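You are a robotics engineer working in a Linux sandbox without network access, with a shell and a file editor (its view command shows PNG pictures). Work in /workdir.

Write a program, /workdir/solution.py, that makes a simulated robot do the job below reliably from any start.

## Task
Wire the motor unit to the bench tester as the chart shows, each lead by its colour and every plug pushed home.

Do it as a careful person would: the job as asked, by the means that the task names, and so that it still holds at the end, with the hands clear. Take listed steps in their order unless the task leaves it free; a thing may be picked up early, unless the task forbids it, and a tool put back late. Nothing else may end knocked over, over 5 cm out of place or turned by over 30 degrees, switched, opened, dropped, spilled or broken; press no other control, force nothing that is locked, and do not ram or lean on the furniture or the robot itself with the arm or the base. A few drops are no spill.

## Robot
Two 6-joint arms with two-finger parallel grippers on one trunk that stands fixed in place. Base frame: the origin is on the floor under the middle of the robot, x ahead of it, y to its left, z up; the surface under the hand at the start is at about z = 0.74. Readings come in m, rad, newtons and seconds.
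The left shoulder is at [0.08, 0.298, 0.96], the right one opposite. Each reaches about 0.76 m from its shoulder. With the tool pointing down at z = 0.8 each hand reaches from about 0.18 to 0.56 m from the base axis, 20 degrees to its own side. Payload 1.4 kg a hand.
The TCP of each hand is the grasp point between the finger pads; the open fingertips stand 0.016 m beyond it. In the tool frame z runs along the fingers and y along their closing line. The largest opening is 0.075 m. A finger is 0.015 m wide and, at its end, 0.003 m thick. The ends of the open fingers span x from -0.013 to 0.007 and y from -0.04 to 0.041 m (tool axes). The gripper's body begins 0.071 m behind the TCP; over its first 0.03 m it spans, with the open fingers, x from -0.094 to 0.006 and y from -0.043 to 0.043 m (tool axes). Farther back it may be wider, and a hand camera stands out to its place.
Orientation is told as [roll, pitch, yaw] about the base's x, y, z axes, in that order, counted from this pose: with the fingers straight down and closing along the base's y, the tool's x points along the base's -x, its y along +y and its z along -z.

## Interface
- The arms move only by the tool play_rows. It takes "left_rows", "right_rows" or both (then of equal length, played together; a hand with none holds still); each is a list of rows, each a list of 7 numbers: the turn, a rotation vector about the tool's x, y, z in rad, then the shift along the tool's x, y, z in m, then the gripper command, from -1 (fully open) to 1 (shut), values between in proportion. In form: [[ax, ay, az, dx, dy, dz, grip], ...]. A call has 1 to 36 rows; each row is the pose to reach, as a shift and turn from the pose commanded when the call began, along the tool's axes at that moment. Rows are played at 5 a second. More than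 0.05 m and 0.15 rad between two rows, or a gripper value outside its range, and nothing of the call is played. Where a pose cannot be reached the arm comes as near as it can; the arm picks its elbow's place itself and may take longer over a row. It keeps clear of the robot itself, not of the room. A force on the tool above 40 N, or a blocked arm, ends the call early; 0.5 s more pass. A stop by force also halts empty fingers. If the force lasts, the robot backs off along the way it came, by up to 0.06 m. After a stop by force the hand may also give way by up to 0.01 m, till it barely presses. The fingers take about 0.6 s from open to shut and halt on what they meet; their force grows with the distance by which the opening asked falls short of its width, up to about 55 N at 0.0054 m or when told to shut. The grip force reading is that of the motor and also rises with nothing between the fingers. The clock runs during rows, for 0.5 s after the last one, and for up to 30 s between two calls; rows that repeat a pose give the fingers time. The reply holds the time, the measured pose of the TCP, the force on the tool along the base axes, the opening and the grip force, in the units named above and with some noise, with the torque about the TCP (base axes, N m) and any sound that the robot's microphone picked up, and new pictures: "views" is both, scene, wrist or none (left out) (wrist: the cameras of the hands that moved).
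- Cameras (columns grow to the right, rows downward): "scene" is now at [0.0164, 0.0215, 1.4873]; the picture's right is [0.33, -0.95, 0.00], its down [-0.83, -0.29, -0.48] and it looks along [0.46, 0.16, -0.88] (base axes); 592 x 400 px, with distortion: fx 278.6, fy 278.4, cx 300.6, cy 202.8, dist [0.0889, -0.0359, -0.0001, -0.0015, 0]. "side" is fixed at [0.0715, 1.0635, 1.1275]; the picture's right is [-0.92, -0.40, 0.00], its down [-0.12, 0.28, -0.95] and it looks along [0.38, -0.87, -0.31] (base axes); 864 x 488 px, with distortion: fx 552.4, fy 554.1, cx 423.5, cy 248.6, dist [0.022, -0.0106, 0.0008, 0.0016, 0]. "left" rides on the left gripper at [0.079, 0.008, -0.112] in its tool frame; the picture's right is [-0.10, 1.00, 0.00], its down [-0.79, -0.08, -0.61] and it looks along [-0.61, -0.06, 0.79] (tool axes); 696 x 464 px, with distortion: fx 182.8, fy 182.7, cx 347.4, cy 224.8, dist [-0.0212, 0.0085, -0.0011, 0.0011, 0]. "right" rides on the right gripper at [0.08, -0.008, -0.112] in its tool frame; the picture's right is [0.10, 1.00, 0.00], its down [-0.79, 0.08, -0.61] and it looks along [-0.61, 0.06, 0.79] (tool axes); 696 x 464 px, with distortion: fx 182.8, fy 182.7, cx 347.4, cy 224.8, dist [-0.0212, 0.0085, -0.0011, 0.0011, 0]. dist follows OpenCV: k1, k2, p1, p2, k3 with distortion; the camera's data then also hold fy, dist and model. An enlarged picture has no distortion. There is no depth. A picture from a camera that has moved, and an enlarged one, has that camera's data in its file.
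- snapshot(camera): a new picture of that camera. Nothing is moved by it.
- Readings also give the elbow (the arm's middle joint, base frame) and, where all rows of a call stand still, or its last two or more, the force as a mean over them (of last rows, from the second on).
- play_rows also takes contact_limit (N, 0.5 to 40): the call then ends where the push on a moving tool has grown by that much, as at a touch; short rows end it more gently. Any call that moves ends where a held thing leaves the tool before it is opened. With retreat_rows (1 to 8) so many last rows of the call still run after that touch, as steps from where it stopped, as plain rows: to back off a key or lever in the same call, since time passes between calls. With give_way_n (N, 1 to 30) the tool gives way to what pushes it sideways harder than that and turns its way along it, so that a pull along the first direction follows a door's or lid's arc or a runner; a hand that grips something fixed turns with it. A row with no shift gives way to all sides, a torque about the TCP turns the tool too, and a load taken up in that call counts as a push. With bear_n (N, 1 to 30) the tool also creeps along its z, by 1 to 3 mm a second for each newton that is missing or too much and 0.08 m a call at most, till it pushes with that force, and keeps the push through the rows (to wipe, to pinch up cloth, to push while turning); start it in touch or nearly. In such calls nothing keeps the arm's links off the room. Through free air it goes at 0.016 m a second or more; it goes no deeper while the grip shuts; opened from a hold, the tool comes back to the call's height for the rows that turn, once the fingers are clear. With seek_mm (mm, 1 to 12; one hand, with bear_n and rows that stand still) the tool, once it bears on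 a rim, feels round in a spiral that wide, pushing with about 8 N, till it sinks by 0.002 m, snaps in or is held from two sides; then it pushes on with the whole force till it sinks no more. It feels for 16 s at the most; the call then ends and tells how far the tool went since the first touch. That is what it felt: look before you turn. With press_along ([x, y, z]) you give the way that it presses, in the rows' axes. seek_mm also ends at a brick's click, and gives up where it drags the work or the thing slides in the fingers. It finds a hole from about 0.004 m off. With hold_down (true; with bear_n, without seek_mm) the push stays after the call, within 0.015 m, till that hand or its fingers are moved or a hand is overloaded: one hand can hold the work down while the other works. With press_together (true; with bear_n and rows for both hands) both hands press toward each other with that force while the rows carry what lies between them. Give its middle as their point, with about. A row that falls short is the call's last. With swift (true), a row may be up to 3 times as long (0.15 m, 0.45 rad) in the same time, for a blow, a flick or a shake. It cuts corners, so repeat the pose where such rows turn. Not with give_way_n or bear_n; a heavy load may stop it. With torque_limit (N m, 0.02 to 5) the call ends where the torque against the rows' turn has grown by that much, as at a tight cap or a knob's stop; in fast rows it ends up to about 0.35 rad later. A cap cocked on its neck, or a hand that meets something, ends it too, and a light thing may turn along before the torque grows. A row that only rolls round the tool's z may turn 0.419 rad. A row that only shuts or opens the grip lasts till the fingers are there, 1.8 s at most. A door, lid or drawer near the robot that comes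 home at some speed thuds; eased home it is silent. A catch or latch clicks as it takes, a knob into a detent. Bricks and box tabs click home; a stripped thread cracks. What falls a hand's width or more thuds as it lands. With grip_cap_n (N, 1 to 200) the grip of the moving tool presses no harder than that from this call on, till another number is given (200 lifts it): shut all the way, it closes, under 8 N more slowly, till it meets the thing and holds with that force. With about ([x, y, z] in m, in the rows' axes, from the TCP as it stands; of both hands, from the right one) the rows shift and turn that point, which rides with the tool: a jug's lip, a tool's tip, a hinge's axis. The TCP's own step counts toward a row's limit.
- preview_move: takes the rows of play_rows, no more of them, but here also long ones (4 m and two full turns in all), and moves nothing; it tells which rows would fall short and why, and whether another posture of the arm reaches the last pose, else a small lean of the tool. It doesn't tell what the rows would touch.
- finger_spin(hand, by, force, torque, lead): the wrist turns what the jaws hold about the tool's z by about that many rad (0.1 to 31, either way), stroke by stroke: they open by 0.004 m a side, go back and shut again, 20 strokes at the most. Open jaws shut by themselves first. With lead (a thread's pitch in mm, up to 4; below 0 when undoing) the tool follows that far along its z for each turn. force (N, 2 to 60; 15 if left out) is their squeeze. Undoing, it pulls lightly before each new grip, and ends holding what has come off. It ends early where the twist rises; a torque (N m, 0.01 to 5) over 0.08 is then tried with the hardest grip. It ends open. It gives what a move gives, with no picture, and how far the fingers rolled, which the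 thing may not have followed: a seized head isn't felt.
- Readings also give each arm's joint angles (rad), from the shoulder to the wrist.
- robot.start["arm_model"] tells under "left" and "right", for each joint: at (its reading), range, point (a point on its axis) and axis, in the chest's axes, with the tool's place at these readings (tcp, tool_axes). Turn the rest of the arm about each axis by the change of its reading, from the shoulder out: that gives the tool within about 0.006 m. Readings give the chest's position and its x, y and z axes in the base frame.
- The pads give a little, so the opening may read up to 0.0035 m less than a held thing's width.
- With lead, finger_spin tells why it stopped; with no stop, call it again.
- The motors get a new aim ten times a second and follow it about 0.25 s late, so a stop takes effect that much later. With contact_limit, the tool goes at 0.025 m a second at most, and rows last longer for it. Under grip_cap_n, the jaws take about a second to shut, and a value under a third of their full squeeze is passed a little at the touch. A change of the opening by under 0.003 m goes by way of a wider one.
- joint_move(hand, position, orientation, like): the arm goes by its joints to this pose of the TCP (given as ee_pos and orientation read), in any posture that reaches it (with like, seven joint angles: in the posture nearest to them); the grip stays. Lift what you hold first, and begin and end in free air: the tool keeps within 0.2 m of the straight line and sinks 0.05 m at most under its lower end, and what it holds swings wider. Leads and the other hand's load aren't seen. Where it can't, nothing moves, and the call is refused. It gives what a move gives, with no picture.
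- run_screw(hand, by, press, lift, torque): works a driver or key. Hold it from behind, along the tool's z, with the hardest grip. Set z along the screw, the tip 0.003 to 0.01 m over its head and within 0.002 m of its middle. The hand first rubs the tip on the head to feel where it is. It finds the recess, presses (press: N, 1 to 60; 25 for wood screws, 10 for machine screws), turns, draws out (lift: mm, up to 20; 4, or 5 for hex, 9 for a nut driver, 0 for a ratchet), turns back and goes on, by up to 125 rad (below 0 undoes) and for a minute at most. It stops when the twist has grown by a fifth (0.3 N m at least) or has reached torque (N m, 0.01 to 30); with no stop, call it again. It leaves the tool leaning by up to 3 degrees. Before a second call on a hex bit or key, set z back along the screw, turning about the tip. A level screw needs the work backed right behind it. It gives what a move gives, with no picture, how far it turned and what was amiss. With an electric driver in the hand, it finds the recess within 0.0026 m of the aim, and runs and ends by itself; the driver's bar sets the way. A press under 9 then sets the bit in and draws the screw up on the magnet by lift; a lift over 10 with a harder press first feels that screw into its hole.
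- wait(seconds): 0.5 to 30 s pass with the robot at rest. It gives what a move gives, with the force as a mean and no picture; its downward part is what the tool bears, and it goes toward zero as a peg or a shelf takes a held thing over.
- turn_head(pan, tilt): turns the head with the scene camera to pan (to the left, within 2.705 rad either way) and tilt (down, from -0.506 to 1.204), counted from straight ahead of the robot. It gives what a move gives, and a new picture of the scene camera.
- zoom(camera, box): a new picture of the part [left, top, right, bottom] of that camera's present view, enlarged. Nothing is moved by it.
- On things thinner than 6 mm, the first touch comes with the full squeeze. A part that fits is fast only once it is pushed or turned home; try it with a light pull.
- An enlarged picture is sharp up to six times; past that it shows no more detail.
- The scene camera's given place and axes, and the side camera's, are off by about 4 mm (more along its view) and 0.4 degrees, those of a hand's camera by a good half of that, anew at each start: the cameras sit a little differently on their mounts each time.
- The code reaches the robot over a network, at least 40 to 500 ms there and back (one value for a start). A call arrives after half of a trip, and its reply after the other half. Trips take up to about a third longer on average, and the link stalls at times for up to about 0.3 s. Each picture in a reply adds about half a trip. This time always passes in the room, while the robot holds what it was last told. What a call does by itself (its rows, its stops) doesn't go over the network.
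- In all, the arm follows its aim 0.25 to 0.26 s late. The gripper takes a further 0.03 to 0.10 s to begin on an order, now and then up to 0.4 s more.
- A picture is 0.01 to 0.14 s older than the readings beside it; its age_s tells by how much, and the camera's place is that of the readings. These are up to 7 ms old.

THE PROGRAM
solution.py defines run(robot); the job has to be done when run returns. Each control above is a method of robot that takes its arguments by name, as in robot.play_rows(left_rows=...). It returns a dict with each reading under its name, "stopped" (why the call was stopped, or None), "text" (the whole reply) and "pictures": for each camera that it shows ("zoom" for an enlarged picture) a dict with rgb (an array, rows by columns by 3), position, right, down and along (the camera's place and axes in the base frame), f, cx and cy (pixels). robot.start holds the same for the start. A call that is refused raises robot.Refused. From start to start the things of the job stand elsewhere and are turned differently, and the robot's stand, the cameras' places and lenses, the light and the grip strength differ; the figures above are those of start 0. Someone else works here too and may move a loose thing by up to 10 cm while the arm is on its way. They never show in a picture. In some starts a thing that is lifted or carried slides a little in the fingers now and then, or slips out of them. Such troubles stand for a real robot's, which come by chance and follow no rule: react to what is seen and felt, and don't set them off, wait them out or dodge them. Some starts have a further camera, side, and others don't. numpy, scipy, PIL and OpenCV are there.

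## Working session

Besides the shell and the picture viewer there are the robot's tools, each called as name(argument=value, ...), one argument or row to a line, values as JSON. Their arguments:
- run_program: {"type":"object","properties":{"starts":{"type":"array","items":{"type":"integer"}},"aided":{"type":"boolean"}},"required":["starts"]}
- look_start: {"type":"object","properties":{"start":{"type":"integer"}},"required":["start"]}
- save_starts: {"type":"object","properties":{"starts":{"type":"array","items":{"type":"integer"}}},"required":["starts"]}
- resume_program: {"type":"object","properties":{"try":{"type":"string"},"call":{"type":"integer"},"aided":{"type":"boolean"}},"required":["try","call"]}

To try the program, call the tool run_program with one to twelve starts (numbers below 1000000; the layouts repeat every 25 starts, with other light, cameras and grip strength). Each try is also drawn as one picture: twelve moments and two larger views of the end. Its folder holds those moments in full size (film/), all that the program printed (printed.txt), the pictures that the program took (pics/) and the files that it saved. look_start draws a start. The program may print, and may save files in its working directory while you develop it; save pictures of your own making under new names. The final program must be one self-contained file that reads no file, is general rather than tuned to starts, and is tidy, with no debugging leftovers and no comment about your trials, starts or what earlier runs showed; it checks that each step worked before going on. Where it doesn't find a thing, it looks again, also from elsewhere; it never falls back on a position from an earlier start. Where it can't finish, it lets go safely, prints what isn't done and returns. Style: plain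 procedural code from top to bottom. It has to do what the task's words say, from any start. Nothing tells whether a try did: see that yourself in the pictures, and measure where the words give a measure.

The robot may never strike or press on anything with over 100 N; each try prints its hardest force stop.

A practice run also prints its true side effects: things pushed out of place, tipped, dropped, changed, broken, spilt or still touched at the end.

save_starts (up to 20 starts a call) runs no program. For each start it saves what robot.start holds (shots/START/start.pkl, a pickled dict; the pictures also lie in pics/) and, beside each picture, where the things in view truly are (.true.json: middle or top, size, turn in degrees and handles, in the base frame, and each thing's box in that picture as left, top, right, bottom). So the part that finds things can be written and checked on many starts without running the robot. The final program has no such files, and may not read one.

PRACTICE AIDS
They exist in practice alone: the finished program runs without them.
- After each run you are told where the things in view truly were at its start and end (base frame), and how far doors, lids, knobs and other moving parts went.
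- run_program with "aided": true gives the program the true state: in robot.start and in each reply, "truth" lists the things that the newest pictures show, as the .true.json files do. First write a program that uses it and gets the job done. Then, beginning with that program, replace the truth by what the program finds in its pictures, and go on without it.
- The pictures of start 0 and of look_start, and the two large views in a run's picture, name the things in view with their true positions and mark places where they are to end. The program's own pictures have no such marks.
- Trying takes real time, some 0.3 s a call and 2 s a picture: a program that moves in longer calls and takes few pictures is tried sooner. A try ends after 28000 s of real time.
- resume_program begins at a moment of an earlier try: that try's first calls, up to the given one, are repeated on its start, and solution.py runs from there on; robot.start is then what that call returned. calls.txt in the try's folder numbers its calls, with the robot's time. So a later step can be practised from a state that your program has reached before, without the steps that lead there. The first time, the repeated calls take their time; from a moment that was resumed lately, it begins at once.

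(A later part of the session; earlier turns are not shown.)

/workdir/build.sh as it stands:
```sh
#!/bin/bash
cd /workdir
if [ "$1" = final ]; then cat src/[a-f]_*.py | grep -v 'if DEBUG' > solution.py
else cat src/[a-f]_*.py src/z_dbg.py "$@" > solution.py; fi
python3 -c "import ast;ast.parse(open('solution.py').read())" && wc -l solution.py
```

```bash
cd /workdir; cat src/d_*.py src/e_*.py
```

```text
# ---------------------------------------------------------------- moving and looking

def begin(robot):
    """All that is known about the robot and the job; every step is handed this."""
    start = robot.start
    bot = {'robot': robot, 'now': start, 'heard': '', 'head': None, 'views': dict(start['pictures']),
           'arms': start['arm_model'], 'aim': {}, 'grip': {}, 'mount': {}, 'mount_error': {'scene': np.zeros(3)},
           'parked': {}, 'boxes': {}, 'jobs': []}
    for hand in SIDE:
        place, axes = bot['aim'][hand] = pose(bot, hand)
        view = bot['views'][hand]
        bot['mount'][hand] = np.array([view['position'] - place, view['right'], view['down'], view['along']]) @ axes
        bot['mount_error'][hand], bot['grip'][hand], bot['parked'][hand] = np.zeros(3), OPEN, False
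    return bot


def order(bot, control, **arguments):
    reply = getattr(bot['robot'], control)(**arguments)
    if 'left_ee_pos' in reply:
        bot['now'] = reply
    bot['heard'] += ''.join(line for line in reply['text'].split('\n') if line.startswith('heard'))
    return reply


def pose(bot, hand):
    return np.array(bot['now'][hand + '_ee_pos']), tool_axes(*bot['now'][hand + '_orientation'])


def row_to(bot, hand, place, axes):
    start, start_axes = bot['aim'][hand]
    row = [*turn_between(start_axes, axes) @ start_axes, *(place - start) @ start_axes, bot['grip'][hand]]
    return [float(value) for value in row]


def travel(bot, hand, poses, step=0.02, **limits):
    """Move the hand straight from pose to pose, by `step` a row. False if it didn't get there."""
    path = [bot['aim'][hand]]
    for place, axes in poses:
        start, start_axes = path[-1]
        swing = turn_between(start_axes, axes)
        count = int(max(np.linalg.norm(place - start) / step, np.linalg.norm(swing) / min(0.14, 25 * step))) + 1
        path += [(start + part * (place - start), turn(part * swing) @ start_axes)
                 for part in np.arange(1, count + 1) / count]
    path = path[1:] + path[-1:]
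    bot['parked'][hand] = False
    for first in range(0, len(path), 36):
        piece = path[first:first + 36]
        reply = order(bot, 'play_rows', **{hand + '_rows': [row_to(bot, hand, *each) for each in piece]}, **limits)
        if reply['stopped'] or 'out of reach' in reply['text']:
            bot['aim'][hand] = pose(bot, hand)
            return False
        bot['aim'][hand] = piece[-1]
    return True


def steer(bot, hand, place, axes):
    """The aim that should bring the hand to a pose, given how far the soft joints trail now."""
    (aim, aim_axes), (now, now_axes) = bot['aim'][hand], pose(bot, hand)
    return aim + place - now, axes @ now_axes.T @ aim_axes


def set_grip(bot, hand, grip):
    bot['grip'][hand] = grip
    reply = order(bot, 'play_rows', **{hand + '_rows': [row_to(bot, hand, *bot['aim'][hand])] * 3})
    if reply['stopped']:
        bot['aim'][hand] = pose(bot, hand)


def holds_barrel(bot, hand):
    return 0.0105 < bot['now'][hand + '_grip_width'] < 0.017


def in_reach(bot, hand, poses):
    reply = order(bot, 'preview_move', **{hand + '_rows': [row_to(bot, hand, *each) for each in poses]})
    return 'short' not in reply['text']


def raised(bot, hand, rise, lean=0.2):
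    """The hand's pose that much higher, on a way that leans from the boxes or from the robot."""
    place, axes = bot['aim'][hand]
    return place + [np.clip(OPEN_GROUND_X - place[0], -lean * rise, lean * rise), 0, rise], axes


def park(bot, hand):
    """Take the empty hand up and out to its side, clear of the head's view."""
    place, orientation = np.array([0.12, 0.62 * SIDE[hand], 1.05]), [0.0, -0.3, 1.3 * SIDE[hand]]
    for lean in (0.2, 0.5, 1.0):
        if bot['parked'][hand]:
            return
        bot['grip'][hand] = OPEN
        way = [raised(bot, hand, max(0.0, 0.93 - bot['aim'][hand][0][2]), lean), (place, tool_axes(*orientation))]
        bot['parked'][hand] = travel(bot, hand, way, 0.04)
        if not bot['parked'][hand] and pose(bot, hand)[0][2] > 0.91:
            with suppress(bot['robot'].Refused):
                reply = order(bot, 'joint_move', hand=hand, position=place.tolist(), orientation=orientation)
                bot['aim'][hand], bot['parked'][hand] = pose(bot, hand), not reply['stopped']


def arm_chain(arm, angles):
    """The tool's pose and each joint's axis and pivot, in the chest's axes."""
    axes, offset, spindles, pivots = np.eye(3), np.zeros(3), [], []
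    for joint in JOINTS:
        spindle, pivot = unit(np.array(arm['axis'][joint])), np.array(arm['point'][joint])
        spindles.append(axes @ spindle)
        pivots.append(axes @ pivot + offset)
        swing = turn(spindle * (angles[joint] - arm['at'][joint]))
        axes, offset = axes @ swing, offset + axes @ (pivot - swing @ pivot)
    return axes @ arm['tcp'] + offset, axes @ np.array(arm['tool_axes']).T, np.array(spindles), np.array(pivots)


def leaning(bot, hand, aim, force, point):
    """The aim at which the soft joints press with that force at a point of the tool, and not aside."""
    angles = np.array(bot['now'][hand + '_joint angles'])
    place, axes, spindles, pivots = arm_chain(bot['arms'][hand], angles)
    angles[JOINTS] += np.cross(spindles, place + axes @ point - pivots) @ force / JOINT_STIFFNESS
    bent, bent_axes, _, _ = arm_chain(bot['arms'][hand], angles)
    return aim[0] + bent - place, bent_axes @ axes.T @ aim[1]


def face_head(bot, head_pose):
    if bot['head'] != head_pose:
        bot['views']['scene'] = order(bot, 'turn_head', pan=head_pose[0], tilt=head_pose[1])['pictures']['scene']
        bot['head'] = head_pose


def look(bot, camera, point, span):
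    """An enlarged picture that shows about `span` across at the point."""
    view, axes = dict(bot['views'][camera]), np.eye(3)
    if camera in SIDE:
        place, axes = pose(bot, camera)
        offset, view['right'], view['down'], view['along'] = bot['mount'][camera] @ axes.T
        view['position'] = place + offset
    size = np.array(view['rgb'].shape[1::-1])
    half = size / 2 * np.clip(span * pixels_per_metre(view, point) / size[0], 1 / 6, 0.9)
    middle = np.clip(project(view, point), half, size - half)
    box = [int(edge) for edge in np.concatenate([middle - half, middle + half])]
    pic = order(bot, 'zoom', camera=camera, box=box)['pictures']['zoom']
    return dict(pic, position=pic['position'] - axes @ bot['mount_error'][camera])


def fingertips_off(bot, hand, pic):
    """How far from their true place the open fingertips seem to be in the picture; zero if not seen."""
    (place, axes), opening = pose(bot, hand), bot['now'][hand + '_grip_width']
    light, tips = np.log(blur(pic['rgb'].max(2), 0.7) + 8), []
    for side in (-1, 1):
        corners = project(pic, place + (FINGERTIP + [0, opening / 2, 0]) * [1, side, 1] @ axes.T)
        half = int(0.007 * pixels_per_metre(pic, place + axes @ FINGERTIP[0]))
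        drawn = np.full((2 * half + 1, 2 * half + 1), 255, np.uint8)
        cv2.fillPoly(drawn, [np.int32(16 * (corners - corners[0] + half))], 0, cv2.LINE_AA, 4)
        wedge = blur(drawn, 0.7) - blur(drawn, 6)
        tips.append(peak(cv2.matchTemplate(light - blur(light, 6), wedge, cv2.TM_CCOEFF_NORMED))[0] + half)
    sights = rays(pic, tips)
    sights /= (sights @ (sights.mean(0) @ axes * [1, 0, 1] @ axes.T))[:, None]
    across = sights[1] - sights[0]
    if across @ axes[:, 1] <= 0.9995 * np.linalg.norm(across):
        return np.zeros(3)
    off = pic['position'] + sights.mean(0) * opening / np.linalg.norm(across) - place - axes @ FINGERTIP[0]
    return off if np.linalg.norm(off) < 0.01 else np.zeros(3)


# ---------------------------------------------------------------- what the head finds

def find_boxes(bot):
    """Find both rows of sockets; the dark box is the motor unit, the pale one the tester."""
    for head_pose in HEAD_POSES:
        face_head(bot, head_pose)
        for y in (0.38, -0.12, 0.13, 0.63, -0.37):
            for sockets in socket_rows(look(bot, 'scene', np.array([0.5, y, SOCKET_Z]), 0.6)):
                if any(np.linalg.norm(box['face'][0] - sockets.mean(0)) < 0.1 for box in bot['boxes'].values()):
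                    continue
                pic = look(bot, 'scene', sockets.mean(0), 0.3)
                for close in socket_rows(pic)[:1]:
                    box = learn_box(pic, close)
                    name = 'motor unit' if box['shade'] < 0.75 else 'tester'
                    bot['boxes'][name] = dict(box, height=BOX_HEIGHT[name], by_hand={})
                    if DEBUG: print(name, box['face'][0], np.degrees(heading(box['face'][1][:, 0])), box['shade'], len(box['spots']))
            if len(bot['boxes']) == 2:
                level_head(bot)
                return True
    return False


def level_head(bot):
    """Correct the head camera's height by the height at which it sees the sockets."""
    bot['mount_error']['scene'] = (between_boxes(bot)[2] - SOCKET_Z) * UP
    for box in bot['boxes'].values():
        box['face'] = box['face'][0] - bot['mount_error']['scene'], box['face'][1]


def between_boxes(bot):
    return np.mean([box['face'][0] for box in bot['boxes'].values()], 0)


def find_chart(bot):
    for head_pose in HEAD_POSES:
        face_head(bot, head_pose)
        for y, span in ((-0.05, 0.7), (-0.05, 0.45), (0.35, 0.7), (-0.45, 0.7)):
            rows = read_chart(look(bot, 'scene', between_boxes(bot) + [0.25, y, 0.11], span))
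            if rows:
                return rows
    return None


def list_jobs(bot, motor_colours, tester_colours):
    """One job for each socket. Each box is filled from its inner end outward, so that no plug
    has to be carried across a cable that already hangs from it."""
    motor_is_left = bot['boxes']['motor unit']['face'][0][1] > bot['boxes']['tester']['face'][0][1]
    for name, colours in (('motor unit', motor_colours), ('tester', tester_colours)):
        hand = 'left' if motor_is_left == (name == 'motor unit') else 'right'
        for socket in ((3, 2, 1, 0) if hand == 'left' else (0, 1, 2, 3)):
            box = bot['boxes'][name]
            bot['jobs'].append({'name': name, 'box': box, 'socket': socket, 'colour': colours[socket], 'hand': hand,
                                'state': 'out', 'held': None, 'tries': 0, 'failed': [],
                                'near': box['face'][0] + [-0.12, 0.14 * SIDE[hand], -0.035]})


def other_end(bot, job):
    return next(each for each in bot['jobs'] if each['colour'] == job['colour'] and each is not job)


def plugs_by_head(bot, pic, colour):
    """Loose plugs only: those in a socket seem to lie behind the face."""
    return [plug for plug in lying_plugs(pic, colour, 0.001) if plug[0][0] < between_boxes(bot)[0] + 0.12
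            and all(box_distance(box, plug[0][None]) > 0.004 for box in bot['boxes'].values())]


def find_plug(bot, job):
    """The job's plug and the head picture that shows it, or None: near where it was, else anywhere."""
    middle, side = between_boxes(bot), SIDE[job['hand']]
    other_is_in = other_end(bot, job)['state'] != 'out'
    for head_pose in HEAD_POSES[:3]:
        face_head(bot, head_pose)
        spots = [(job['near'], 0.5)] + [(middle + [-0.12, y * side, -0.035], 0.65) for y in (0.35, 0.05, 0.6, -0.3)]
        for spot, span in spots:
            pic = look(bot, 'scene', spot, span)
            plugs = [plug for plug in plugs_by_head(bot, pic, job['colour'])
                     if other_is_in or (plug[0][1] - middle[1]) * side > -0.05]
            if plugs:
                plug = max(plugs, key=lambda plug: plug[0][1] * side)
                job['near'] = plug[0]
                others = sum(colour_mask(pic, colour) for colour in HUES if colour != job['colour'])
                return plug, dict(pic, others=others.astype(np.float32))
    return None


def clutter(pic, plug):
    """How much of the ground that the fingers need is covered by other leads."""
    ground = np.stack(np.meshgrid(np.linspace(-0.022, 0.016, 20), np.linspace(-0.02, 0.02, 21), [0.0]), -1)[:, :, 0]
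    return sample(pic['others'], project(pic, plug[0] - 0.004 * UP + ground @ frame_along(plug[1]).T)).mean()


def check_sockets(bot):
    """Set each job to 'home', 'proud' or 'out' by what the head sees."""
    face_head(bot, HEAD_POSES[0])
    for name, box in bot['boxes'].items():
        face, inward = box['face'], box['face'][1][:, 0]
        pic = look(bot, 'scene', face[0] - 0.015 * inward, 0.3)
        for job in (job for job in bot['jobs'] if job['name'] == name):
            seat = socket_place(face, job['socket']) - (PIN_TIP - PIN_LENGTH) * inward
            centre, axis, fit = fit_plug(pic, job['colour'], seat, inward, [0.005, 0.002, 0.0003, 0.05, 0.03])
            off = (centre - seat) @ face[1]
            is_in = fit > 0.4 and abs(off[1]) < 0.003 and axis @ inward > 0.97
            job['state'] = 'out' if not is_in else 'home' if off[0] > -0.002 else 'proud'
            job['seen'] = centre, axis
            if DEBUG: print('check', name, job['colour'], job['state'], (off * 1000).round(1), round(fit, 2))
```

```bash
cd /workdir; cat src/f_*.py src/z_dbg.py; cat summ.py
```

```text
# ---------------------------------------------------------------- taking a plug

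def block_distance(points, low, high):
    return np.linalg.norm(np.maximum(np.maximum(low - points, points - high), 0), axis=1).min()


def box_distance(box, points, face=None):
    origin, axes = face or box['face']
    return block_distance((points - origin) @ axes, np.array([0, -BOX_HALF_WIDTH, -0.1]),
                          np.array([BOX_DEPTH, BOX_HALF_WIDTH, TABLE_Z + box['height'] - SOCKET_Z]))


def clearance(bot, place, axes):
    """How far a hand at that pose stays from the boxes and from the plugs that are in."""
    points = place + HAND_POINTS @ axes.T
    gaps = [box_distance(box, points) for box in bot['boxes'].values()]
    for job in bot['jobs']:
        if job['state'] != 'out':
            face = job['box']['face']
            gaps.append(block_distance((points - socket_place(face, job['socket'])) @ face[1],
                                       np.array([-0.04, -0.008, -0.008]), np.array([0, 0.008, 0.008])))
    return min(gaps)


def grasp_pose(plug, grasp, above=0.0):
    """The hand's pose with the fingertips beside the plug, just clear of the table it lies on."""
    (centre, axis), (twist, tilt, along) = plug, grasp
    yaw = heading(axis) + twist
    rise = FINGER_REACH * np.cos(tilt) + max(0.006 * np.sin(tilt), -0.012 * np.sin(tilt)) - PLUG_RADIUS + 0.0007
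    place = centre + along * axis - FINGER_REACH * np.sin(tilt) * direction(yaw) + (rise + above) * UP
    slope = np.clip(np.arcsin(axis[2]), -0.1, 0.07) * np.cos(twist)
    return place - 0.27 * tilt * above * direction(yaw), tool_axes(0, -tilt - slope, yaw)


def clear_grasps(bot, plug, grasps):
    """The grasps that keep the hand off the boxes, those with room to spare first."""
    gaps = [min(clearance(bot, *grasp_pose(plug, grasp, above)) for above in (0.0, 0.03, 0.06)) for grasp in grasps]
    if DEBUG and min(gaps, default=1) < 0.015: print('  gaps', (np.array(gaps[:9]) * 1000).round())
    return [grasp for gap, grasp in sorted(zip(gaps, grasps), key=lambda each: each[0] < 0.012) if gap > 0.006]


def can_reach(bot, hand, plug, grasp):
    """Whether the hand can go down to the plug in that grasp, with some turn and shift to spare."""
    way = [grasp_pose(plug, grasp, 0.18)]
    for twist, outward in product((0.05, -0.05), (0.006, -0.006)):
        moved = plug[0] + outward * direction(heading(plug[0] - [0, 0.3 * SIDE[hand], 0])), turn(twist * UP) @ plug[1]
        way += [steer(bot, hand, *grasp_pose(moved, grasp, above)) for above in (0.075, 0.0, 0.075)]
    return in_reach(bot, hand, way)


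def hover(bot, hand, colour, plug, grasp):
    """Bring the open hand over the plug. Gives the plug as the hand camera sees it, or None."""
    bot['grip'][hand], high = OPEN, grasp_pose(plug, grasp, 0.18)
    travel(bot, hand, [high], 0.04)
    if np.linalg.norm(pose(bot, hand)[0] - high[0]) > 0.07 or not travel(bot, hand, [grasp_pose(plug, grasp, 0.075)]):
        return None
    pic = look(bot, hand, plug[0], 0.2)
    # The wrist's unknown bend makes the bench seem higher or lower than it is.
    for height in plug[0][2] + np.array([0, 0.015, -0.015, 0.03]):
        rise = (height - TABLE_Z - PLUG_RADIUS) * UP
        for centre, axis in lying_plugs(dict(pic, position=pic['position'] - rise), colour, 0.012):
            if DEBUG: print('  hover', ((centre + rise - plug[0]) * 1000).round(1), round(height - plug[0][2], 3))
            if np.linalg.norm(centre + rise - plug[0]) < 0.05 and axis @ plug[1] > 0.94:
                return centre + rise, axis
    if DEBUG: print('  hover []')
    return None


def approach(bot, hand, colour, plug, grasps):
    """Hover in the first grasp that is in reach of the plug, also where the hand camera then sees it.
    Gives that grasp, None if there is none, and what hover gives."""
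    for grasp in clear_grasps(bot, plug, grasps):
        if can_reach(bot, hand, plug, grasp):
            if DEBUG: print('  grasp is', hand, np.round(grasp, 2))
            plug = hover(bot, hand, colour, plug, grasp)
            if plug is None or can_reach(bot, hand, plug, grasp):
                return grasp, plug
    return None, None


def take_hold(bot, hand, colour, plug, grasp):
    """From the hover, bring the fingers round the plug by the hand camera and shut them.
    Gives the plug's centre and axis in the tool's frame, or None with the fingers open."""
    if plug is None or not travel(bot, hand, [steer(bot, hand, *grasp_pose(plug, grasp, 0.022))], 0.005, contact_limit=18):
        return None
    pic = look(bot, hand, plug[0], 0.08)
    error, free_force = fingertips_off(bot, hand, pic), bot['now'][hand + '_force'][2]
    bot['mount_error'][hand] += error @ pose(bot, hand)[1]
    if DEBUG: print('  tips', (error * 1000).round(1), (bot['mount_error'][hand] * 1000).round(1))
    pic, plug = dict(pic, position=pic['position'] - error), (plug[0] - error, plug[1])
    stopped = False
    for heights in ((0.018, 0.0), (0.0,), (0.0,), ()):
        *seen, fit = refit_plug(pic, colour, *plug, [0.005, 0.005, 0.005, 0.15, 0.06])
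        centre, axis = plug = seen if fit > 0.35 else plug
        place, axes = pose(bot, hand)
        off = np.abs((grasp_pose(plug, grasp)[0] - place) @ frame_along(axis))
        touching = stopped or bot['now'][hand + '_force'][2] > free_force + 4
        if DEBUG: print('  grasp', ((grasp_pose(plug, grasp)[0] - place) @ frame_along(axis) * 1000).round(1), np.degrees([heading(axis), np.arcsin(axis[2])]).round(1), 'fit', round(fit, 2), 'F', bot['now'][hand + '_force'])
        if fit <= 0.35 or touching or not heights or np.all(off < [0.004, 0.004, 0.0015]):
            break
        way_down = [steer(bot, hand, *grasp_pose(plug, grasp, above)) for above in heights]
        stopped = not travel(bot, hand, way_down, 0.003, contact_limit=14)
        pic = look(bot, hand, plug[0], 0.08)
    if np.any(off > [0.008, 0.007, 0.005]):
        return None
    set_grip(bot, hand, SHUT)
    # The pads bring the plug into the plane between them.
    return {'hand': hand, 'centre': (centre - place) @ axes * [1, 0, 1], 'axis': unit(axis @ axes * [1, 0, 1])}


def let_go(bot, hand):
    set_grip(bot, hand, EASED)
    travel(bot, hand, [raised(bot, hand, 0.03)], 0.01)


def put_down(bot, hand, place, axes):
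    """Lay the held plug on the table, with the hand at that pose."""
    now, now_axes = bot['aim'][hand]
    high = max(now[2], place[2] + 0.06)
    travel(bot, hand, [(np.append(now[:2], high), now_axes), (np.append(place[:2], high), axes)])
    travel(bot, hand, [(place + 0.003 * UP, axes)], 0.005, contact_limit=12)
    let_go(bot, hand)


def free_spots(bot, job, pic):
    """Places for a plug in front of its box, best first: bare, and with little slack in the cable."""
    side, face, other = SIDE[job['hand']], job['box']['face'], other_end(bot, job)
    anchor = other['near'] if other['held'] else socket_place(other['box']['face'], other['socket'])
    tied = other['held'] or other['state'] != 'out'

    def cost(spot):
        span = np.linalg.norm(spot[0] - anchor)
        cramped = clearance(bot, *grasp_pose(spot, PLUGGING_GRASPS[0])) < 0.02
        return (3 * clutter(pic, spot) + cramped + bool(tied and span > LEAD_SPAN) - 0.5 * span
                + 0.5 * abs(face[0][0] - 0.1 - spot[0][0]))

    return sorted([(np.array([face[0][0] - x, face[0][1] + y * side, TABLE_Z + PLUG_RADIUS]), direction(yaw * side))
                   for x in np.arange(0.06, 0.16, 0.015) for y in np.arange(-0.1, 0.2, 0.015)
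                   for yaw in (0.7, 1.0)], key=cost)


def pick_up(bot, job, plug, pic):
    """Take the plug ready for its socket or, where that can't be done, in any way that lets it be
    moved. What has failed at this place is not tried again."""
    failed = [grasp for place, grasp in job['failed'] if np.linalg.norm(place - plug[0]) < 0.01]
    busy = [each['held']['hand'] for each in bot['jobs'] if each['held']]
    ways = [(job['hand'], PLUGGING_GRASPS if len(failed) < 2 else [])]
    ways += [(hand, MAKESHIFT_GRASPS) for hand in sorted(SIDE, key=lambda hand: hand != job['hand'])]
    for hand, grasps in ways:
        if hand in busy:
            continue
        makeshift = grasps is MAKESHIFT_GRASPS
        if DEBUG: print('=== %.0f s' % bot['now']['time'], job['name'], job['colour'], 'try', job['tries'], 'None' * makeshift, hand)
        grasp, seen = approach(bot, hand, job['colour'], plug, [each for each in grasps if each not in failed])
        if grasp is None:
            park(bot, hand)
            continue
        held = take_hold(bot, hand, job['colour'], seen, grasp)
        if DEBUG: print('  width', bot['now'][hand + '_grip_width'], bot['now'][hand + '_grip_force'], bot['now'][hand + '_force'])
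        if held and (holds_barrel(bot, hand) or (makeshift and bot['now'][hand + '_grip_width'] > 0.001)):
            job['held'] = dict(held, spots=free_spots(bot, job, pic) if makeshift else [])
        else:
            job['failed'].append((plug[0], grasp))
            let_go(bot, hand)
            park(bot, hand)
        return


def lay_clear(bot, job):
    """Lay a plug that is held in a makeshift way on the best free spot that the hand can reach."""
    hand, centre = job['held']['hand'], job['held']['centre']
    place, axes = bot['aim'][hand]
    now = heading(axes @ job['held']['axis'])
    for spot, part in product(job['held']['spots'][::20], (1.0, 0.6, 0.0)):
        swing = np.clip((heading(spot[1]) - now + np.pi) % (2 * np.pi) - np.pi, -2, 2)
        turned = turn(part * swing * UP) @ axes
        goal = place + (spot[0] - job['near'] + (axes - turned) @ centre) * [1, 1, 0]
        if in_reach(bot, hand, [(place + 0.06 * UP, axes), (goal, turned)]):
            if DEBUG: print('  lay at', spot[0], np.degrees(heading(spot[1])).round(), part)
            put_down(bot, hand, goal, turned)
            job.update(near=spot[0], failed=[])
            return
    let_go(bot, hand)


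# ---------------------------------------------------------------- plugging it in

def sight(bot, job, held):
    """Look at the held plug and its socket. Updates `held` and gives the pin's tip from the
    socket's mouth, in the face's axes; None if either isn't seen."""
    hand, box = job['hand'], job['box']
    if not holds_barrel(bot, hand):
        return None
    place, axes = pose(bot, hand)
    centre, axis = place + axes @ held['centre'], axes @ held['axis']
    for span in (0.125, 0.2):
        pic = look(bot, hand, centre + 0.004 * UP, span)
        face = see_face(pic, box, box['by_hand'].get(hand, box['face']))
        if face:
            break
    centre, axis, fit = refit_plug(pic, job['colour'], centre, axis, [0.003, 0.003, 0.003, 0.03, 0.1], True)
    if DEBUG: print('      held', ((centre - place) @ axes * 1000).round(1), np.degrees(np.arcsin(axis @ axes))[:2].round(1), 'fit', round(fit, 2), 'F', bot['now'][hand + '_force'])
    if face is None or fit < 0.36:
        return None
    box['by_hand'][hand] = face
    held.update(centre=(centre - place) @ axes, axis=axis @ axes)
    if DEBUG: print('    tip', ((centre + PIN_TIP * axis - socket_place(face, job['socket'])) @ face[1] * 1000).round(1), np.degrees(axis @ face[1])[1:].round(1))
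    return (centre + PIN_TIP * axis - socket_place(face, job['socket'])) @ face[1]


def lined_up(job, held, axes, gap):
    """The hand's pose, turned least from `axes`, with the pin square to its socket and `gap` short of it."""
    face = job['box']['by_hand'].get(job['hand'], job['box']['face'])
    inward = face[1][:, 0]
    axes = turn(np.cross(axes @ held['axis'], inward)) @ axes
    return socket_place(face, job['socket']) - (gap + PIN_TIP) * inward - axes @ held['centre'], axes


def sits_well(bot, job, held):
    """Whether the plug lies so in the fingers that it can go home without the hand meeting anything."""
    place, axes = lined_up(job, held, pose(bot, job['hand'])[1], -PIN_LENGTH)
    room = box_distance(job['box'], place + HAND_POINTS @ axes.T, job['box']['by_hand'][job['hand']])
    if DEBUG and room < 0.004: print('    room', room)
    return room > 0.001 and abs(np.arcsin(held['axis'][0]) + TILT) < 0.22 and np.linalg.norm(held['centre']) < 0.022


def line_up(bot, job, held):
    """Bring the pin's tip just short of the socket's mouth. Gives the tip as sight does, or None."""
    hand, last_gap = job['hand'], None
    for _ in range(8):
        tip = sight(bot, job, held)
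        if tip is None or not sits_well(bot, job, held):
            return None
        aside = np.linalg.norm(tip[1:])
        if last_gap == 0.003 and tip[0] > -0.006 and aside < 0.0015:
            break
        last_gap = 0.003 if tip[0] > -0.02 and aside < 0.008 else 0.012
        place, axes = steer(bot, hand, *lined_up(job, held, pose(bot, hand)[1], last_gap))
        inward = job['box']['by_hand'][hand][1][:, 0]
        if aside < 0.003:
            place += 0.25 * job['box']['by_hand'][hand][1][:, 1:] @ tip[1:]
        # Coming from behind each time leaves the joints' friction as it will be in the push.
        if not travel(bot, hand, [(place - 0.007 * inward, axes), (place, axes)], 0.005 if aside < 0.008 else 0.01):
            return None
    else:
        return sight(bot, job, held)
    return tip


def push_home(bot, job, held, tip):
    """Push the pin in, harder by stages, till it snaps home; True if it did, else the hand backs off."""
    hand = job['hand']
    inward, (start, axes) = job['box']['by_hand'][hand][1][:, 0], bot['aim'][hand]
    mouth, at_rest, bot['heard'] = start - tip[0] * inward, np.array(bot['now'][hand + '_force']), ''

    def pushing(depth, push=0 * UP):
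        return leaning(bot, hand, (mouth + depth * inward, axes), push, held['centre'])

    moving = travel(bot, hand, [pushing(max(0.004, tip[0])), pushing(0.008, 5 * inward)], 0.002)
    push = 12 * inward
    for wanted in (None, 17, 20, 23):
        tip = sight(bot, job, held) if moving and 'snap' not in bot['heard'] else None
        if tip is None or tip[0] < 0.0035 or np.linalg.norm(tip[1:]) > 0.003:
            break
        if wanted:
            push = push + 0.8 * (wanted * inward + bot['now'][hand + '_force'] - at_rest)
            if DEBUG: print('    push', push.round(1))
        moving = travel(bot, hand, [pushing(0.011, push)], 0.005)
    if DEBUG: print('    home' if bot['heard'] else '    MISS', bot['heard'], bot['now'][hand + '_force'])
    travel(bot, hand, [pushing(0.0105)], 0.007)
    if 'snap' not in bot['heard']:
        travel(bot, hand, [pushing(-0.012)], 0.005)
    return 'snap' in bot['heard']


def plug_in(bot, job):
    """Take the held plug to its socket and leave it there, or else back on the table."""
    hand, held, picked = job['hand'], job['held'], bot['aim'][job['hand']]
    inward = job['box']['face'][1][:, 0]
    place, axes = lined_up(job, held, tool_axes(0, -TILT, heading(inward)), 0.022 if job['box']['by_hand'] else 0.04)
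    over = place + 0.03 * UP - 0.015 * inward
    lifted = np.append(picked[0][:2], over[2])
    lifted -= max(0.0, (lifted - over) @ inward) * inward * 0.5
    if DEBUG: print('=== %.0f s' % bot['now']['time'], job['name'], job['colour'], 'try', job['tries'], 'carry')
    if travel(bot, hand, [(picked[0] + 0.02 * UP, picked[1]), (lifted, picked[1]), (over, axes), (place, axes)]):
        for _ in range(4):
            tip = line_up(bot, job, held)
            if tip is None:
                break
            if push_home(bot, job, held, tip):
                job['state'] = 'home'
                break
    if job['state'] == 'out' and holds_barrel(bot, hand):
        place, axes = bot['aim'][hand]
        travel(bot, hand, [(place - 0.015 * inward, axes)])
        put_down(bot, hand, *picked)
    else:
        let_go(bot, hand)


def deliver(bot, job):
    if job['held']['spots']:
        lay_clear(bot, job)
    else:
        plug_in(bot, job)
    park(bot, job['held']['hand'])
    job['held'] = None


def push_again(bot, job):
    """Take hold of a plug that stands proud of its socket and push it home."""
    hand, grasp = job['hand'], PLUGGING_GRASPS[0]
    held = take_hold(bot, hand, job['colour'], hover(bot, hand, job['colour'], job['seen'], grasp), grasp)
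    if held:
        tip = sight(bot, job, held)
        for _ in range(3):
            if tip is None or push_home(bot, job, held, tip):
                break
            tip = line_up(bot, job, held)
    let_go(bot, hand)
    park(bot, hand)


# ---------------------------------------------------------------- the job

def take_next(bot, jobs, most_tries):
    """Take hold of the first of the jobs' plugs that lies free, or else of the least covered one.
    Gives its job, or None once no job is left that may still be tried."""
    while jobs := [job for job in jobs if job['state'] == 'out' and job['tries'] < most_tries]:
        found = []
        for job in jobs:
            seen = find_plug(bot, job)
            if seen is None:
                job['tries'] += 4
                continue
            found.append((clutter(seen[1], seen[0]), job, *seen))
            if DEBUG: print('found', job['name'], job['colour'], seen[0][0], np.degrees(heading(seen[0][1])).round(), 'clutter', round(found[-1][0], 3))
            if found[-1][0] < 0.02:
                break
        if found:
            _, job, plug, pic = min(found, key=lambda each: each[0])
            job['tries'] += 1
            pick_up(bot, job, plug, pic)
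            if job['held']:
                return job
    return None


def slack_given(job):
    """How far toward the lead's other end a held plug goes next."""
    way = (job['near'] - socket_place(job['box']['face'], job['socket']))[1] * SIDE[job['hand']]
    return -1.0 if job['held']['spots'] else way


def wire_front_leads(bot):
    """The two leads nearest the bench's edge could slide off it, so one end is held while the
    other is moved. The end that gives the cable more slack goes first."""
    found = [job for job in bot['jobs'] if job['hand'] == 'left' and find_plug(bot, job)]
    for front in sorted(found, key=lambda job: job['near'][0])[:2]:
        while ends := [job for job in (front, other_end(bot, front)) if job['held'] or take_next(bot, [job], 4)]:
            deliver(bot, max(ends, key=slack_given))


def wire(bot):
    """Do the job. Gives what is left undone, as a list of sentences."""
    if not find_boxes(bot):
        return ['nothing is wired: the sockets of the motor unit and the tester were not both found']
    chart = find_chart(bot)
    if chart is None:
        return ['nothing is wired: the chart could not be read']
    list_jobs(bot, *chart)
    wire_front_leads(bot)
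    for most_tries in (4, 8, 12):
        for name in bot['boxes']:
            while job := take_next(bot, [job for job in bot['jobs'] if job['name'] == name], most_tries):
                deliver(bot, job)
        check_sockets(bot)
        proud = [job for job in bot['jobs'] if job['state'] == 'proud']
        for job in proud:
            push_again(bot, job)
        if proud:
            check_sockets(bot)
        if all(job['state'] == 'home' for job in bot['jobs']):
            break
    return [f"the {job['colour']} plug is not home in socket {job['socket'] + 1} from the left of the {job['name']}"
            for job in bot['jobs'] if job['state'] != 'home']


def run(robot):
    bot = begin(robot)
    try:
        for hand in SIDE:
            park(bot, hand)
        undone = wire(bot)
    except robot.Refused as refusal:
        undone = [f'the wiring is unfinished: the robot refused a call ({refusal})']
        for hand in SIDE:
            if not bot['parked'][hand]:
                let_go(bot, hand)
                park(bot, hand)
    print('\n'.join('Not done: ' + line for line in undone) or 'All four leads are wired as the chart shows.')


DEBUG = True
np.set_printoptions(precision=4, suppress=True, linewidth=200)
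import builtins
_log = open('log.txt', 'w', buffering=1)
def print(*a, **k):
    builtins.print(*a, **k, file=_log)
    if a and isinstance(a[0], str) and a[0].startswith(('Not done', 'All four')): builtins.print(*a)
_order, _n = order, [0]
def order(bot, control, **arguments):
    reply = _order(bot, control, **arguments)
    _n[0] += 1
    extra = [l for l in reply['text'].split('\n') if not l.startswith(('time', 'left_', 'right_', 'chest', 'head ', 'stops so', 'every row', 'left joints', 'right joints')) and 'times; it' not in l]
    if extra: print('  !', _n[0], control, ' | '.join(extra)[:260])
    if control == 'zoom': print('  #%d' % _n[0], end=' ')
    return reply
import sys,glob,re
for run in sorted(sum([glob.glob(f'/workdir/runs/{a}*') for a in sys.argv[1:]],[])):
    try: t=open(run+'/log.txt').read()
    except OSError: print(run,'no log');continue
    out=[]
    for part in t.split('=== ')[1:]:
        m=re.match(r'(\d+) s (motor unit|tester) (\w+) try (\d+) (.*)',part.split('\n')[0])
        tag=m[2][0].upper()+m[3][0]; carry=m[5].startswith('carry')
        ev=''
        if 'None' in m[5]: ev+=' CLEAR'
        if 'hover []' in part: ev+=' nohover'
        w=re.search(r'width ([\d.]+)',part)
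        if w and not 0.012<float(w[1])<0.0135: ev+=' w'+w[1]
        fz=[float(x) for x in re.findall(r'grasp .* F \[.*, (\S+)\]',part)]
        if fz and max(fz)>10: ev+=f' Fz{max(fz):.0f}'
        ev+=' MISS'*part.count('MISS')
        for k in('pop','thud','stopped','room','proud'):
            if k in part: ev+=f' {k}*{part.count(k)}'
        if re.search(r'play_rows.*short',part): ev+=' short'
        if part.count('grasp is')>1: ev+=' rehover'
        if 'joint_move' in part: ev+=' JM'
        if carry and 'home heard: snap' not in part: ev+=' NOSNAP'
        fits=[float(x) for x in re.findall(r'held .* fit ([\d.]+)',part)]
        if fits and min(fits)<0.6: ev+=f' fit{min(fits)}'
        faces=[int(x) for x in re.findall(r'face (\d+) of',part)]
        if faces and min(faces)<26: ev+=f' face{min(faces)}'
        if carry: out.append(f"{tag}{part.count('tip [')}{'('+m[1]+'s'+ev+')' if ev else ''}")
        elif ev: out.append(f"<{tag} {m[1]}s{ev}>")
    offs=[float(x) for x in re.findall(r'check .* home \[ *(\S+)',t)]
    print(run.split('/')[-1],' '.join(out),'| min',min(offs,default=None),t.strip().split('\n')[-1][-60:].replace('All four leads are wired as the chart shows.','OK'))
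```

```bash
cd /workdir; python3 summ.py 018 019 020; ./build.sh final; cp solution.py tmp/final_candidate_020.py; awk 'length>120{print FILENAME": "FNR": "length}' solution.py; grep -n -i debug solution.py; ./build.sh
```

```text
018_start103 <Mg 9s w0.0302 stopped*1> <Mg 35s CLEAR Fz13> <Tg 49s Fz12> Tg5 <Mg 111s stopped*1> Mg5 Mb5 Tb4 <My 256s stopped*1> My5 <Mr 304s stopped*1> Mr4 Tr4 <Ty 394s CLEAR w0.0024> Ty4 | min 0.1 OK
018_start104 <Tb 24s CLEAR> Mb4 Tb1(93s room*1 NOSNAP) Tb4 Tr4 Mr4 Mg4 My4 Tg4 Ty8(368s MISS) | min 0.4 OK
018_start107 <Mb 10s stopped*1> <Tb 24s Fz13> Tb5 Mb4(67s fit0.52) <Mg 94s stopped*1> Mg4 Tg5 My4 Mr4 Tr4 <Ty 292s CLEAR w0.0304> <Ty 312s CLEAR w0.0027> Ty4 | min 0.1 OK
018_start108 <Tb 31s CLEAR> Mb4 <Tb 82s rehover> Tb4 Mg4(146s fit0.59) Tg4 My5 Mr4 Tr6 <Ty 320s CLEAR w0.0024> <Ty 345s Fz10> Ty5 | min -0.7 OK
018_start109 <Mb 8s stopped*1> Tb4 Mb4 Mg4 Tg5 My4 Mr3 Tr4 <Ty 318s CLEAR w0.0024> Ty4 | min -0.6 OK
018_start110 Tb4 Mb5 Mg4 Tg4 My4 Mr4 Tr4 <Ty 311s CLEAR w0.0019> Ty6 | min 0.3 OK
018_start111 <Tb 25s CLEAR> Mb5 Tb4 <Mg 125s Fz12> Mg4 Tg5 <My 211s stopped*1> My1(224s room*1 NOSNAP) My1(254s room*1 NOSNAP) <My 273s Fz11> My4 <Mr 312s stopped*1> Mr4 Tr4 <Ty 392s CLEAR w0.0027> Ty4 | min -0.4 OK
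018_start112 Tb4 Mb4 Mg4 Tg4 My6 Mr3 Tr4 <Ty 343s CLEAR w0.0023> Ty4 | min 0.3 OK
018_start115 Tb5 Mb4 Mg4 Tg5 My4 Mr3 Tr5 <Ty 311s CLEAR w0.0023> Ty4 | min 0.4 OK
018_start118 <Tb 23s w0.0308> <Tb 37s CLEAR stopped*1> Mb4 <Tb 89s stopped*1> Tb4 <Tg 140s stopped*1> Mg4 Tg1(180s room*1 NOSNAP fit0.54) <Tg 197s stopped*1> Tg4 My4 Mr1(287s room*1 NOSNAP) Mr4 Tr4 <Ty 382s CLEAR w0.002 stopped*1> <Ty 407s stopped*1> Ty5 | min 0.4 OK
018_start119 <Mb 8s nohover w0.0304> <Mb 19s CLEAR> <Tb 31s w0.0304 short> <Tb 41s CLEAR> <Mb 63s nohover w0.0308> <Mb 72s CLEAR> Tb4 <Mg 146s nohover w0.0308> <Mg 155s CLEAR> Tg5(178s room*3) <Mg 216s nohover w0.0308> <Mg 226s CLEAR> My5 <Mr 284s nohover w0.0306> <Mr 294s CLEAR> <Mr 315s nohover w0.0308> <Mr 324s CLEAR> Tr4 <Ty 383s CLEAR w0.0024> Ty4 <Mg 446s CLEAR> Mg1(478s room*1 NOSNAP) <Mg 496s nohover w0.0306> <Mg 505s CLEAR> <Mr 525s CLEAR> <Mr 546s nohover w0.0308> <Mr 556s CLEAR> <Mr 576s CLEAR> <Mb 597s stopped*1 rehover> Mb6 <Mg 641s CLEAR> <Mg 662s CLEAR> <Mg 682s CLEAR> <Mg 703s CLEAR> <Mr 723s CLEAR> <Mr 745s CLEAR> <Mr 766s CLEAR> <Mr 786s CLEAR> | min 0.1 plug is not home in socket 1 from the left of the motor unit
018_start120 <Mb 8s Fz10> <Tb 20s CLEAR> Mb4 Tb6 Mg4 Tg2(165s room*2 NOSNAP fit0.52) Tg5(197s fit0.58) My4 Mr5 Tr4 <Ty 342s CLEAR w0.0022> <Ty 366s stopped*1> Ty5 | min -0.3 OK
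019_start100 Tb4 Mb4 Tg4(131s room*1) Mg4 My4 Mr4 Tr5 <Ty 318s CLEAR w0.0024> Ty4 | min 0.4 OK
019_start117 <Mb 9s stopped*1> Tb4 Mb1(67s room*1 NOSNAP) <Mb 84s stopped*1> Mb5 Mg4 Tg4 <My 213s Fz10> My4 <Mr 255s stopped*1> Mr3(273s fit0.55) Tr4 <Ty 338s CLEAR> <Ty 338s CLEAR> <Ty 338s CLEAR> <Ty 338s CLEAR> <Ty 338s CLEAR> <Ty 338s CLEAR> <Ty 338s CLEAR> <Ty 338s CLEAR> <Ty 338s CLEAR> <Ty 338s CLEAR> <Ty 338s CLEAR> <Ty 338s CLEAR> <Ty 338s CLEAR> <Ty 338s CLEAR> <Ty 338s CLEAR> <Ty 338s CLEAR> <Ty 338s CLEAR> <Ty 338s CLEAR> <Ty 338s CLEAR> <Ty 338s CLEAR> <Ty 338s CLEAR> <Ty 338s CLEAR> <Ty 338s CLEAR> <Ty 338s CLEAR> | min 0.1 low plug is not home in socket 4 from the left of the tester
019_start119 <Tb 22s rehover> Tb7 Mb5 Mg6 Tg4 My4 Mr5 Tr4 <Ty 298s CLEAR w0.0024> Ty4 | min 0.2 OK
019_start121 <Tb 22s CLEAR> Mb4 Tb4 Mg5 Tg4 Mr5 My2(249s stopped*1 room*2 NOSNAP) My5 Tr3 Ty3 | min -0.5 OK
019_start123 <Mb 9s stopped*1> <Tb 33s CLEAR> Mb4 Tb6 Mg4 Tg4 My3 Mr3 Tr4 <Ty 390s CLEAR w0.0018> <Ty 423s Fz11> Ty5 | min -0.6 OK
019_start124 Tb5 Mb4 Mg5 Tg4 My4 Mr5 Tr4 <Ty 371s CLEAR w0.0026> Ty4 | min 0.1 OK
019_start127 <Tb 25s CLEAR> Mb4 Tb4 <Tg 142s Fz10> Mg4 Tg11(186s MISS fit0.51) My5 Mr4 Tr4 <Ty 369s CLEAR w0.0023> Ty4 | min 0.0 OK
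019_start130 Tb7 Mb4 <Tg 112s Fz10> Mg4 Tg13(154s MISS) My7 Mr4 Tr5 <Ty 343s CLEAR w0.0016> Ty4 | min -0.4 OK
019_start131 <Tb 28s CLEAR> Mb4 Tb4 Mg5 Tg5 My4 Mr4 Tr4 <Ty 352s CLEAR w0.0023> Ty5 | min 0.1 OK
019_start139 <Tb 26s CLEAR rehover> Mb4 <Tb 88s CLEAR> Tb4 Mg5 Tg4 My3 Mr4 Tr4 <Ty 375s CLEAR w0.002> Ty4 | min 0.1 OK
019_start141 <Mb 9s stopped*1> <Tb 24s stopped*1> Tb4 Mb4 <Mg 94s Fz12> Mg4 Tg8 My5 Mr4 Tr4 <Ty 305s CLEAR w0.0024> Ty4 | min -0.5 OK
019_start144 Tb4 Mb5 Mg6(128s room*2 fit0.52) Tg4 My4 Mr5 Tr4 <Ty 317s CLEAR w0.0021> Ty4 | min 0.0 OK
020_start105 <Tb 32s stopped*1> Tb5 Mb4 Mg4 Tg5 My4 Mr7 Tr4 <Ty 365s CLEAR w0.0022> Ty4 | min -0.1 OK
020_start117 <Mb 9s stopped*1> Tb1(40s room*1 NOSNAP) Tb4 Mb4 Mg4 Tg4 My1(227s stopped*1 room*1 NOSNAP) Mr3 My4 Tr4 <Ty 373s CLEAR w0.002> Ty4 | min -0.5 OK
020_start142 <Mb 8s stopped*1> Tb4 Mb4 Mg4 Tg0(147s stopped*1 NOSNAP) Tg4 <My 197s stopped*1> My4 <Mr 241s stopped*1> Mr3(256s NOSNAP fit0.55) <Mr 279s stopped*1> Mr4(294s fit0.57) Tr1(335s stopped*1 room*1 NOSNAP) Tr4 <Ty 394s CLEAR w0.0308> <Ty 411s CLEAR w0.0017> Ty6 | min 0.6 OK
020_start153 <Mg 9s stopped*1> <Tg 26s Fz11> Tg5 Mg5 <Mb 98s stopped*1> Mb7 Tb5 My4 Mr4 Tr5 <Ty 312s CLEAR> Ty4 | min -0.0 OK
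020_start160 Tb5 Mb4 Mg5 Tg5 My4 Mr4 Tr5 <Ty 299s CLEAR> Ty5 | min -0.4 OK
020_start170 <Tb 22s CLEAR> Mb4 Tb10 Mg4 Tg8 My4 Mr4 Tr9 <Ty 337s CLEAR> Ty3 | min 0.4 OK
1122 solution.py
solution.py: 817: 123
1159 solution.py
```

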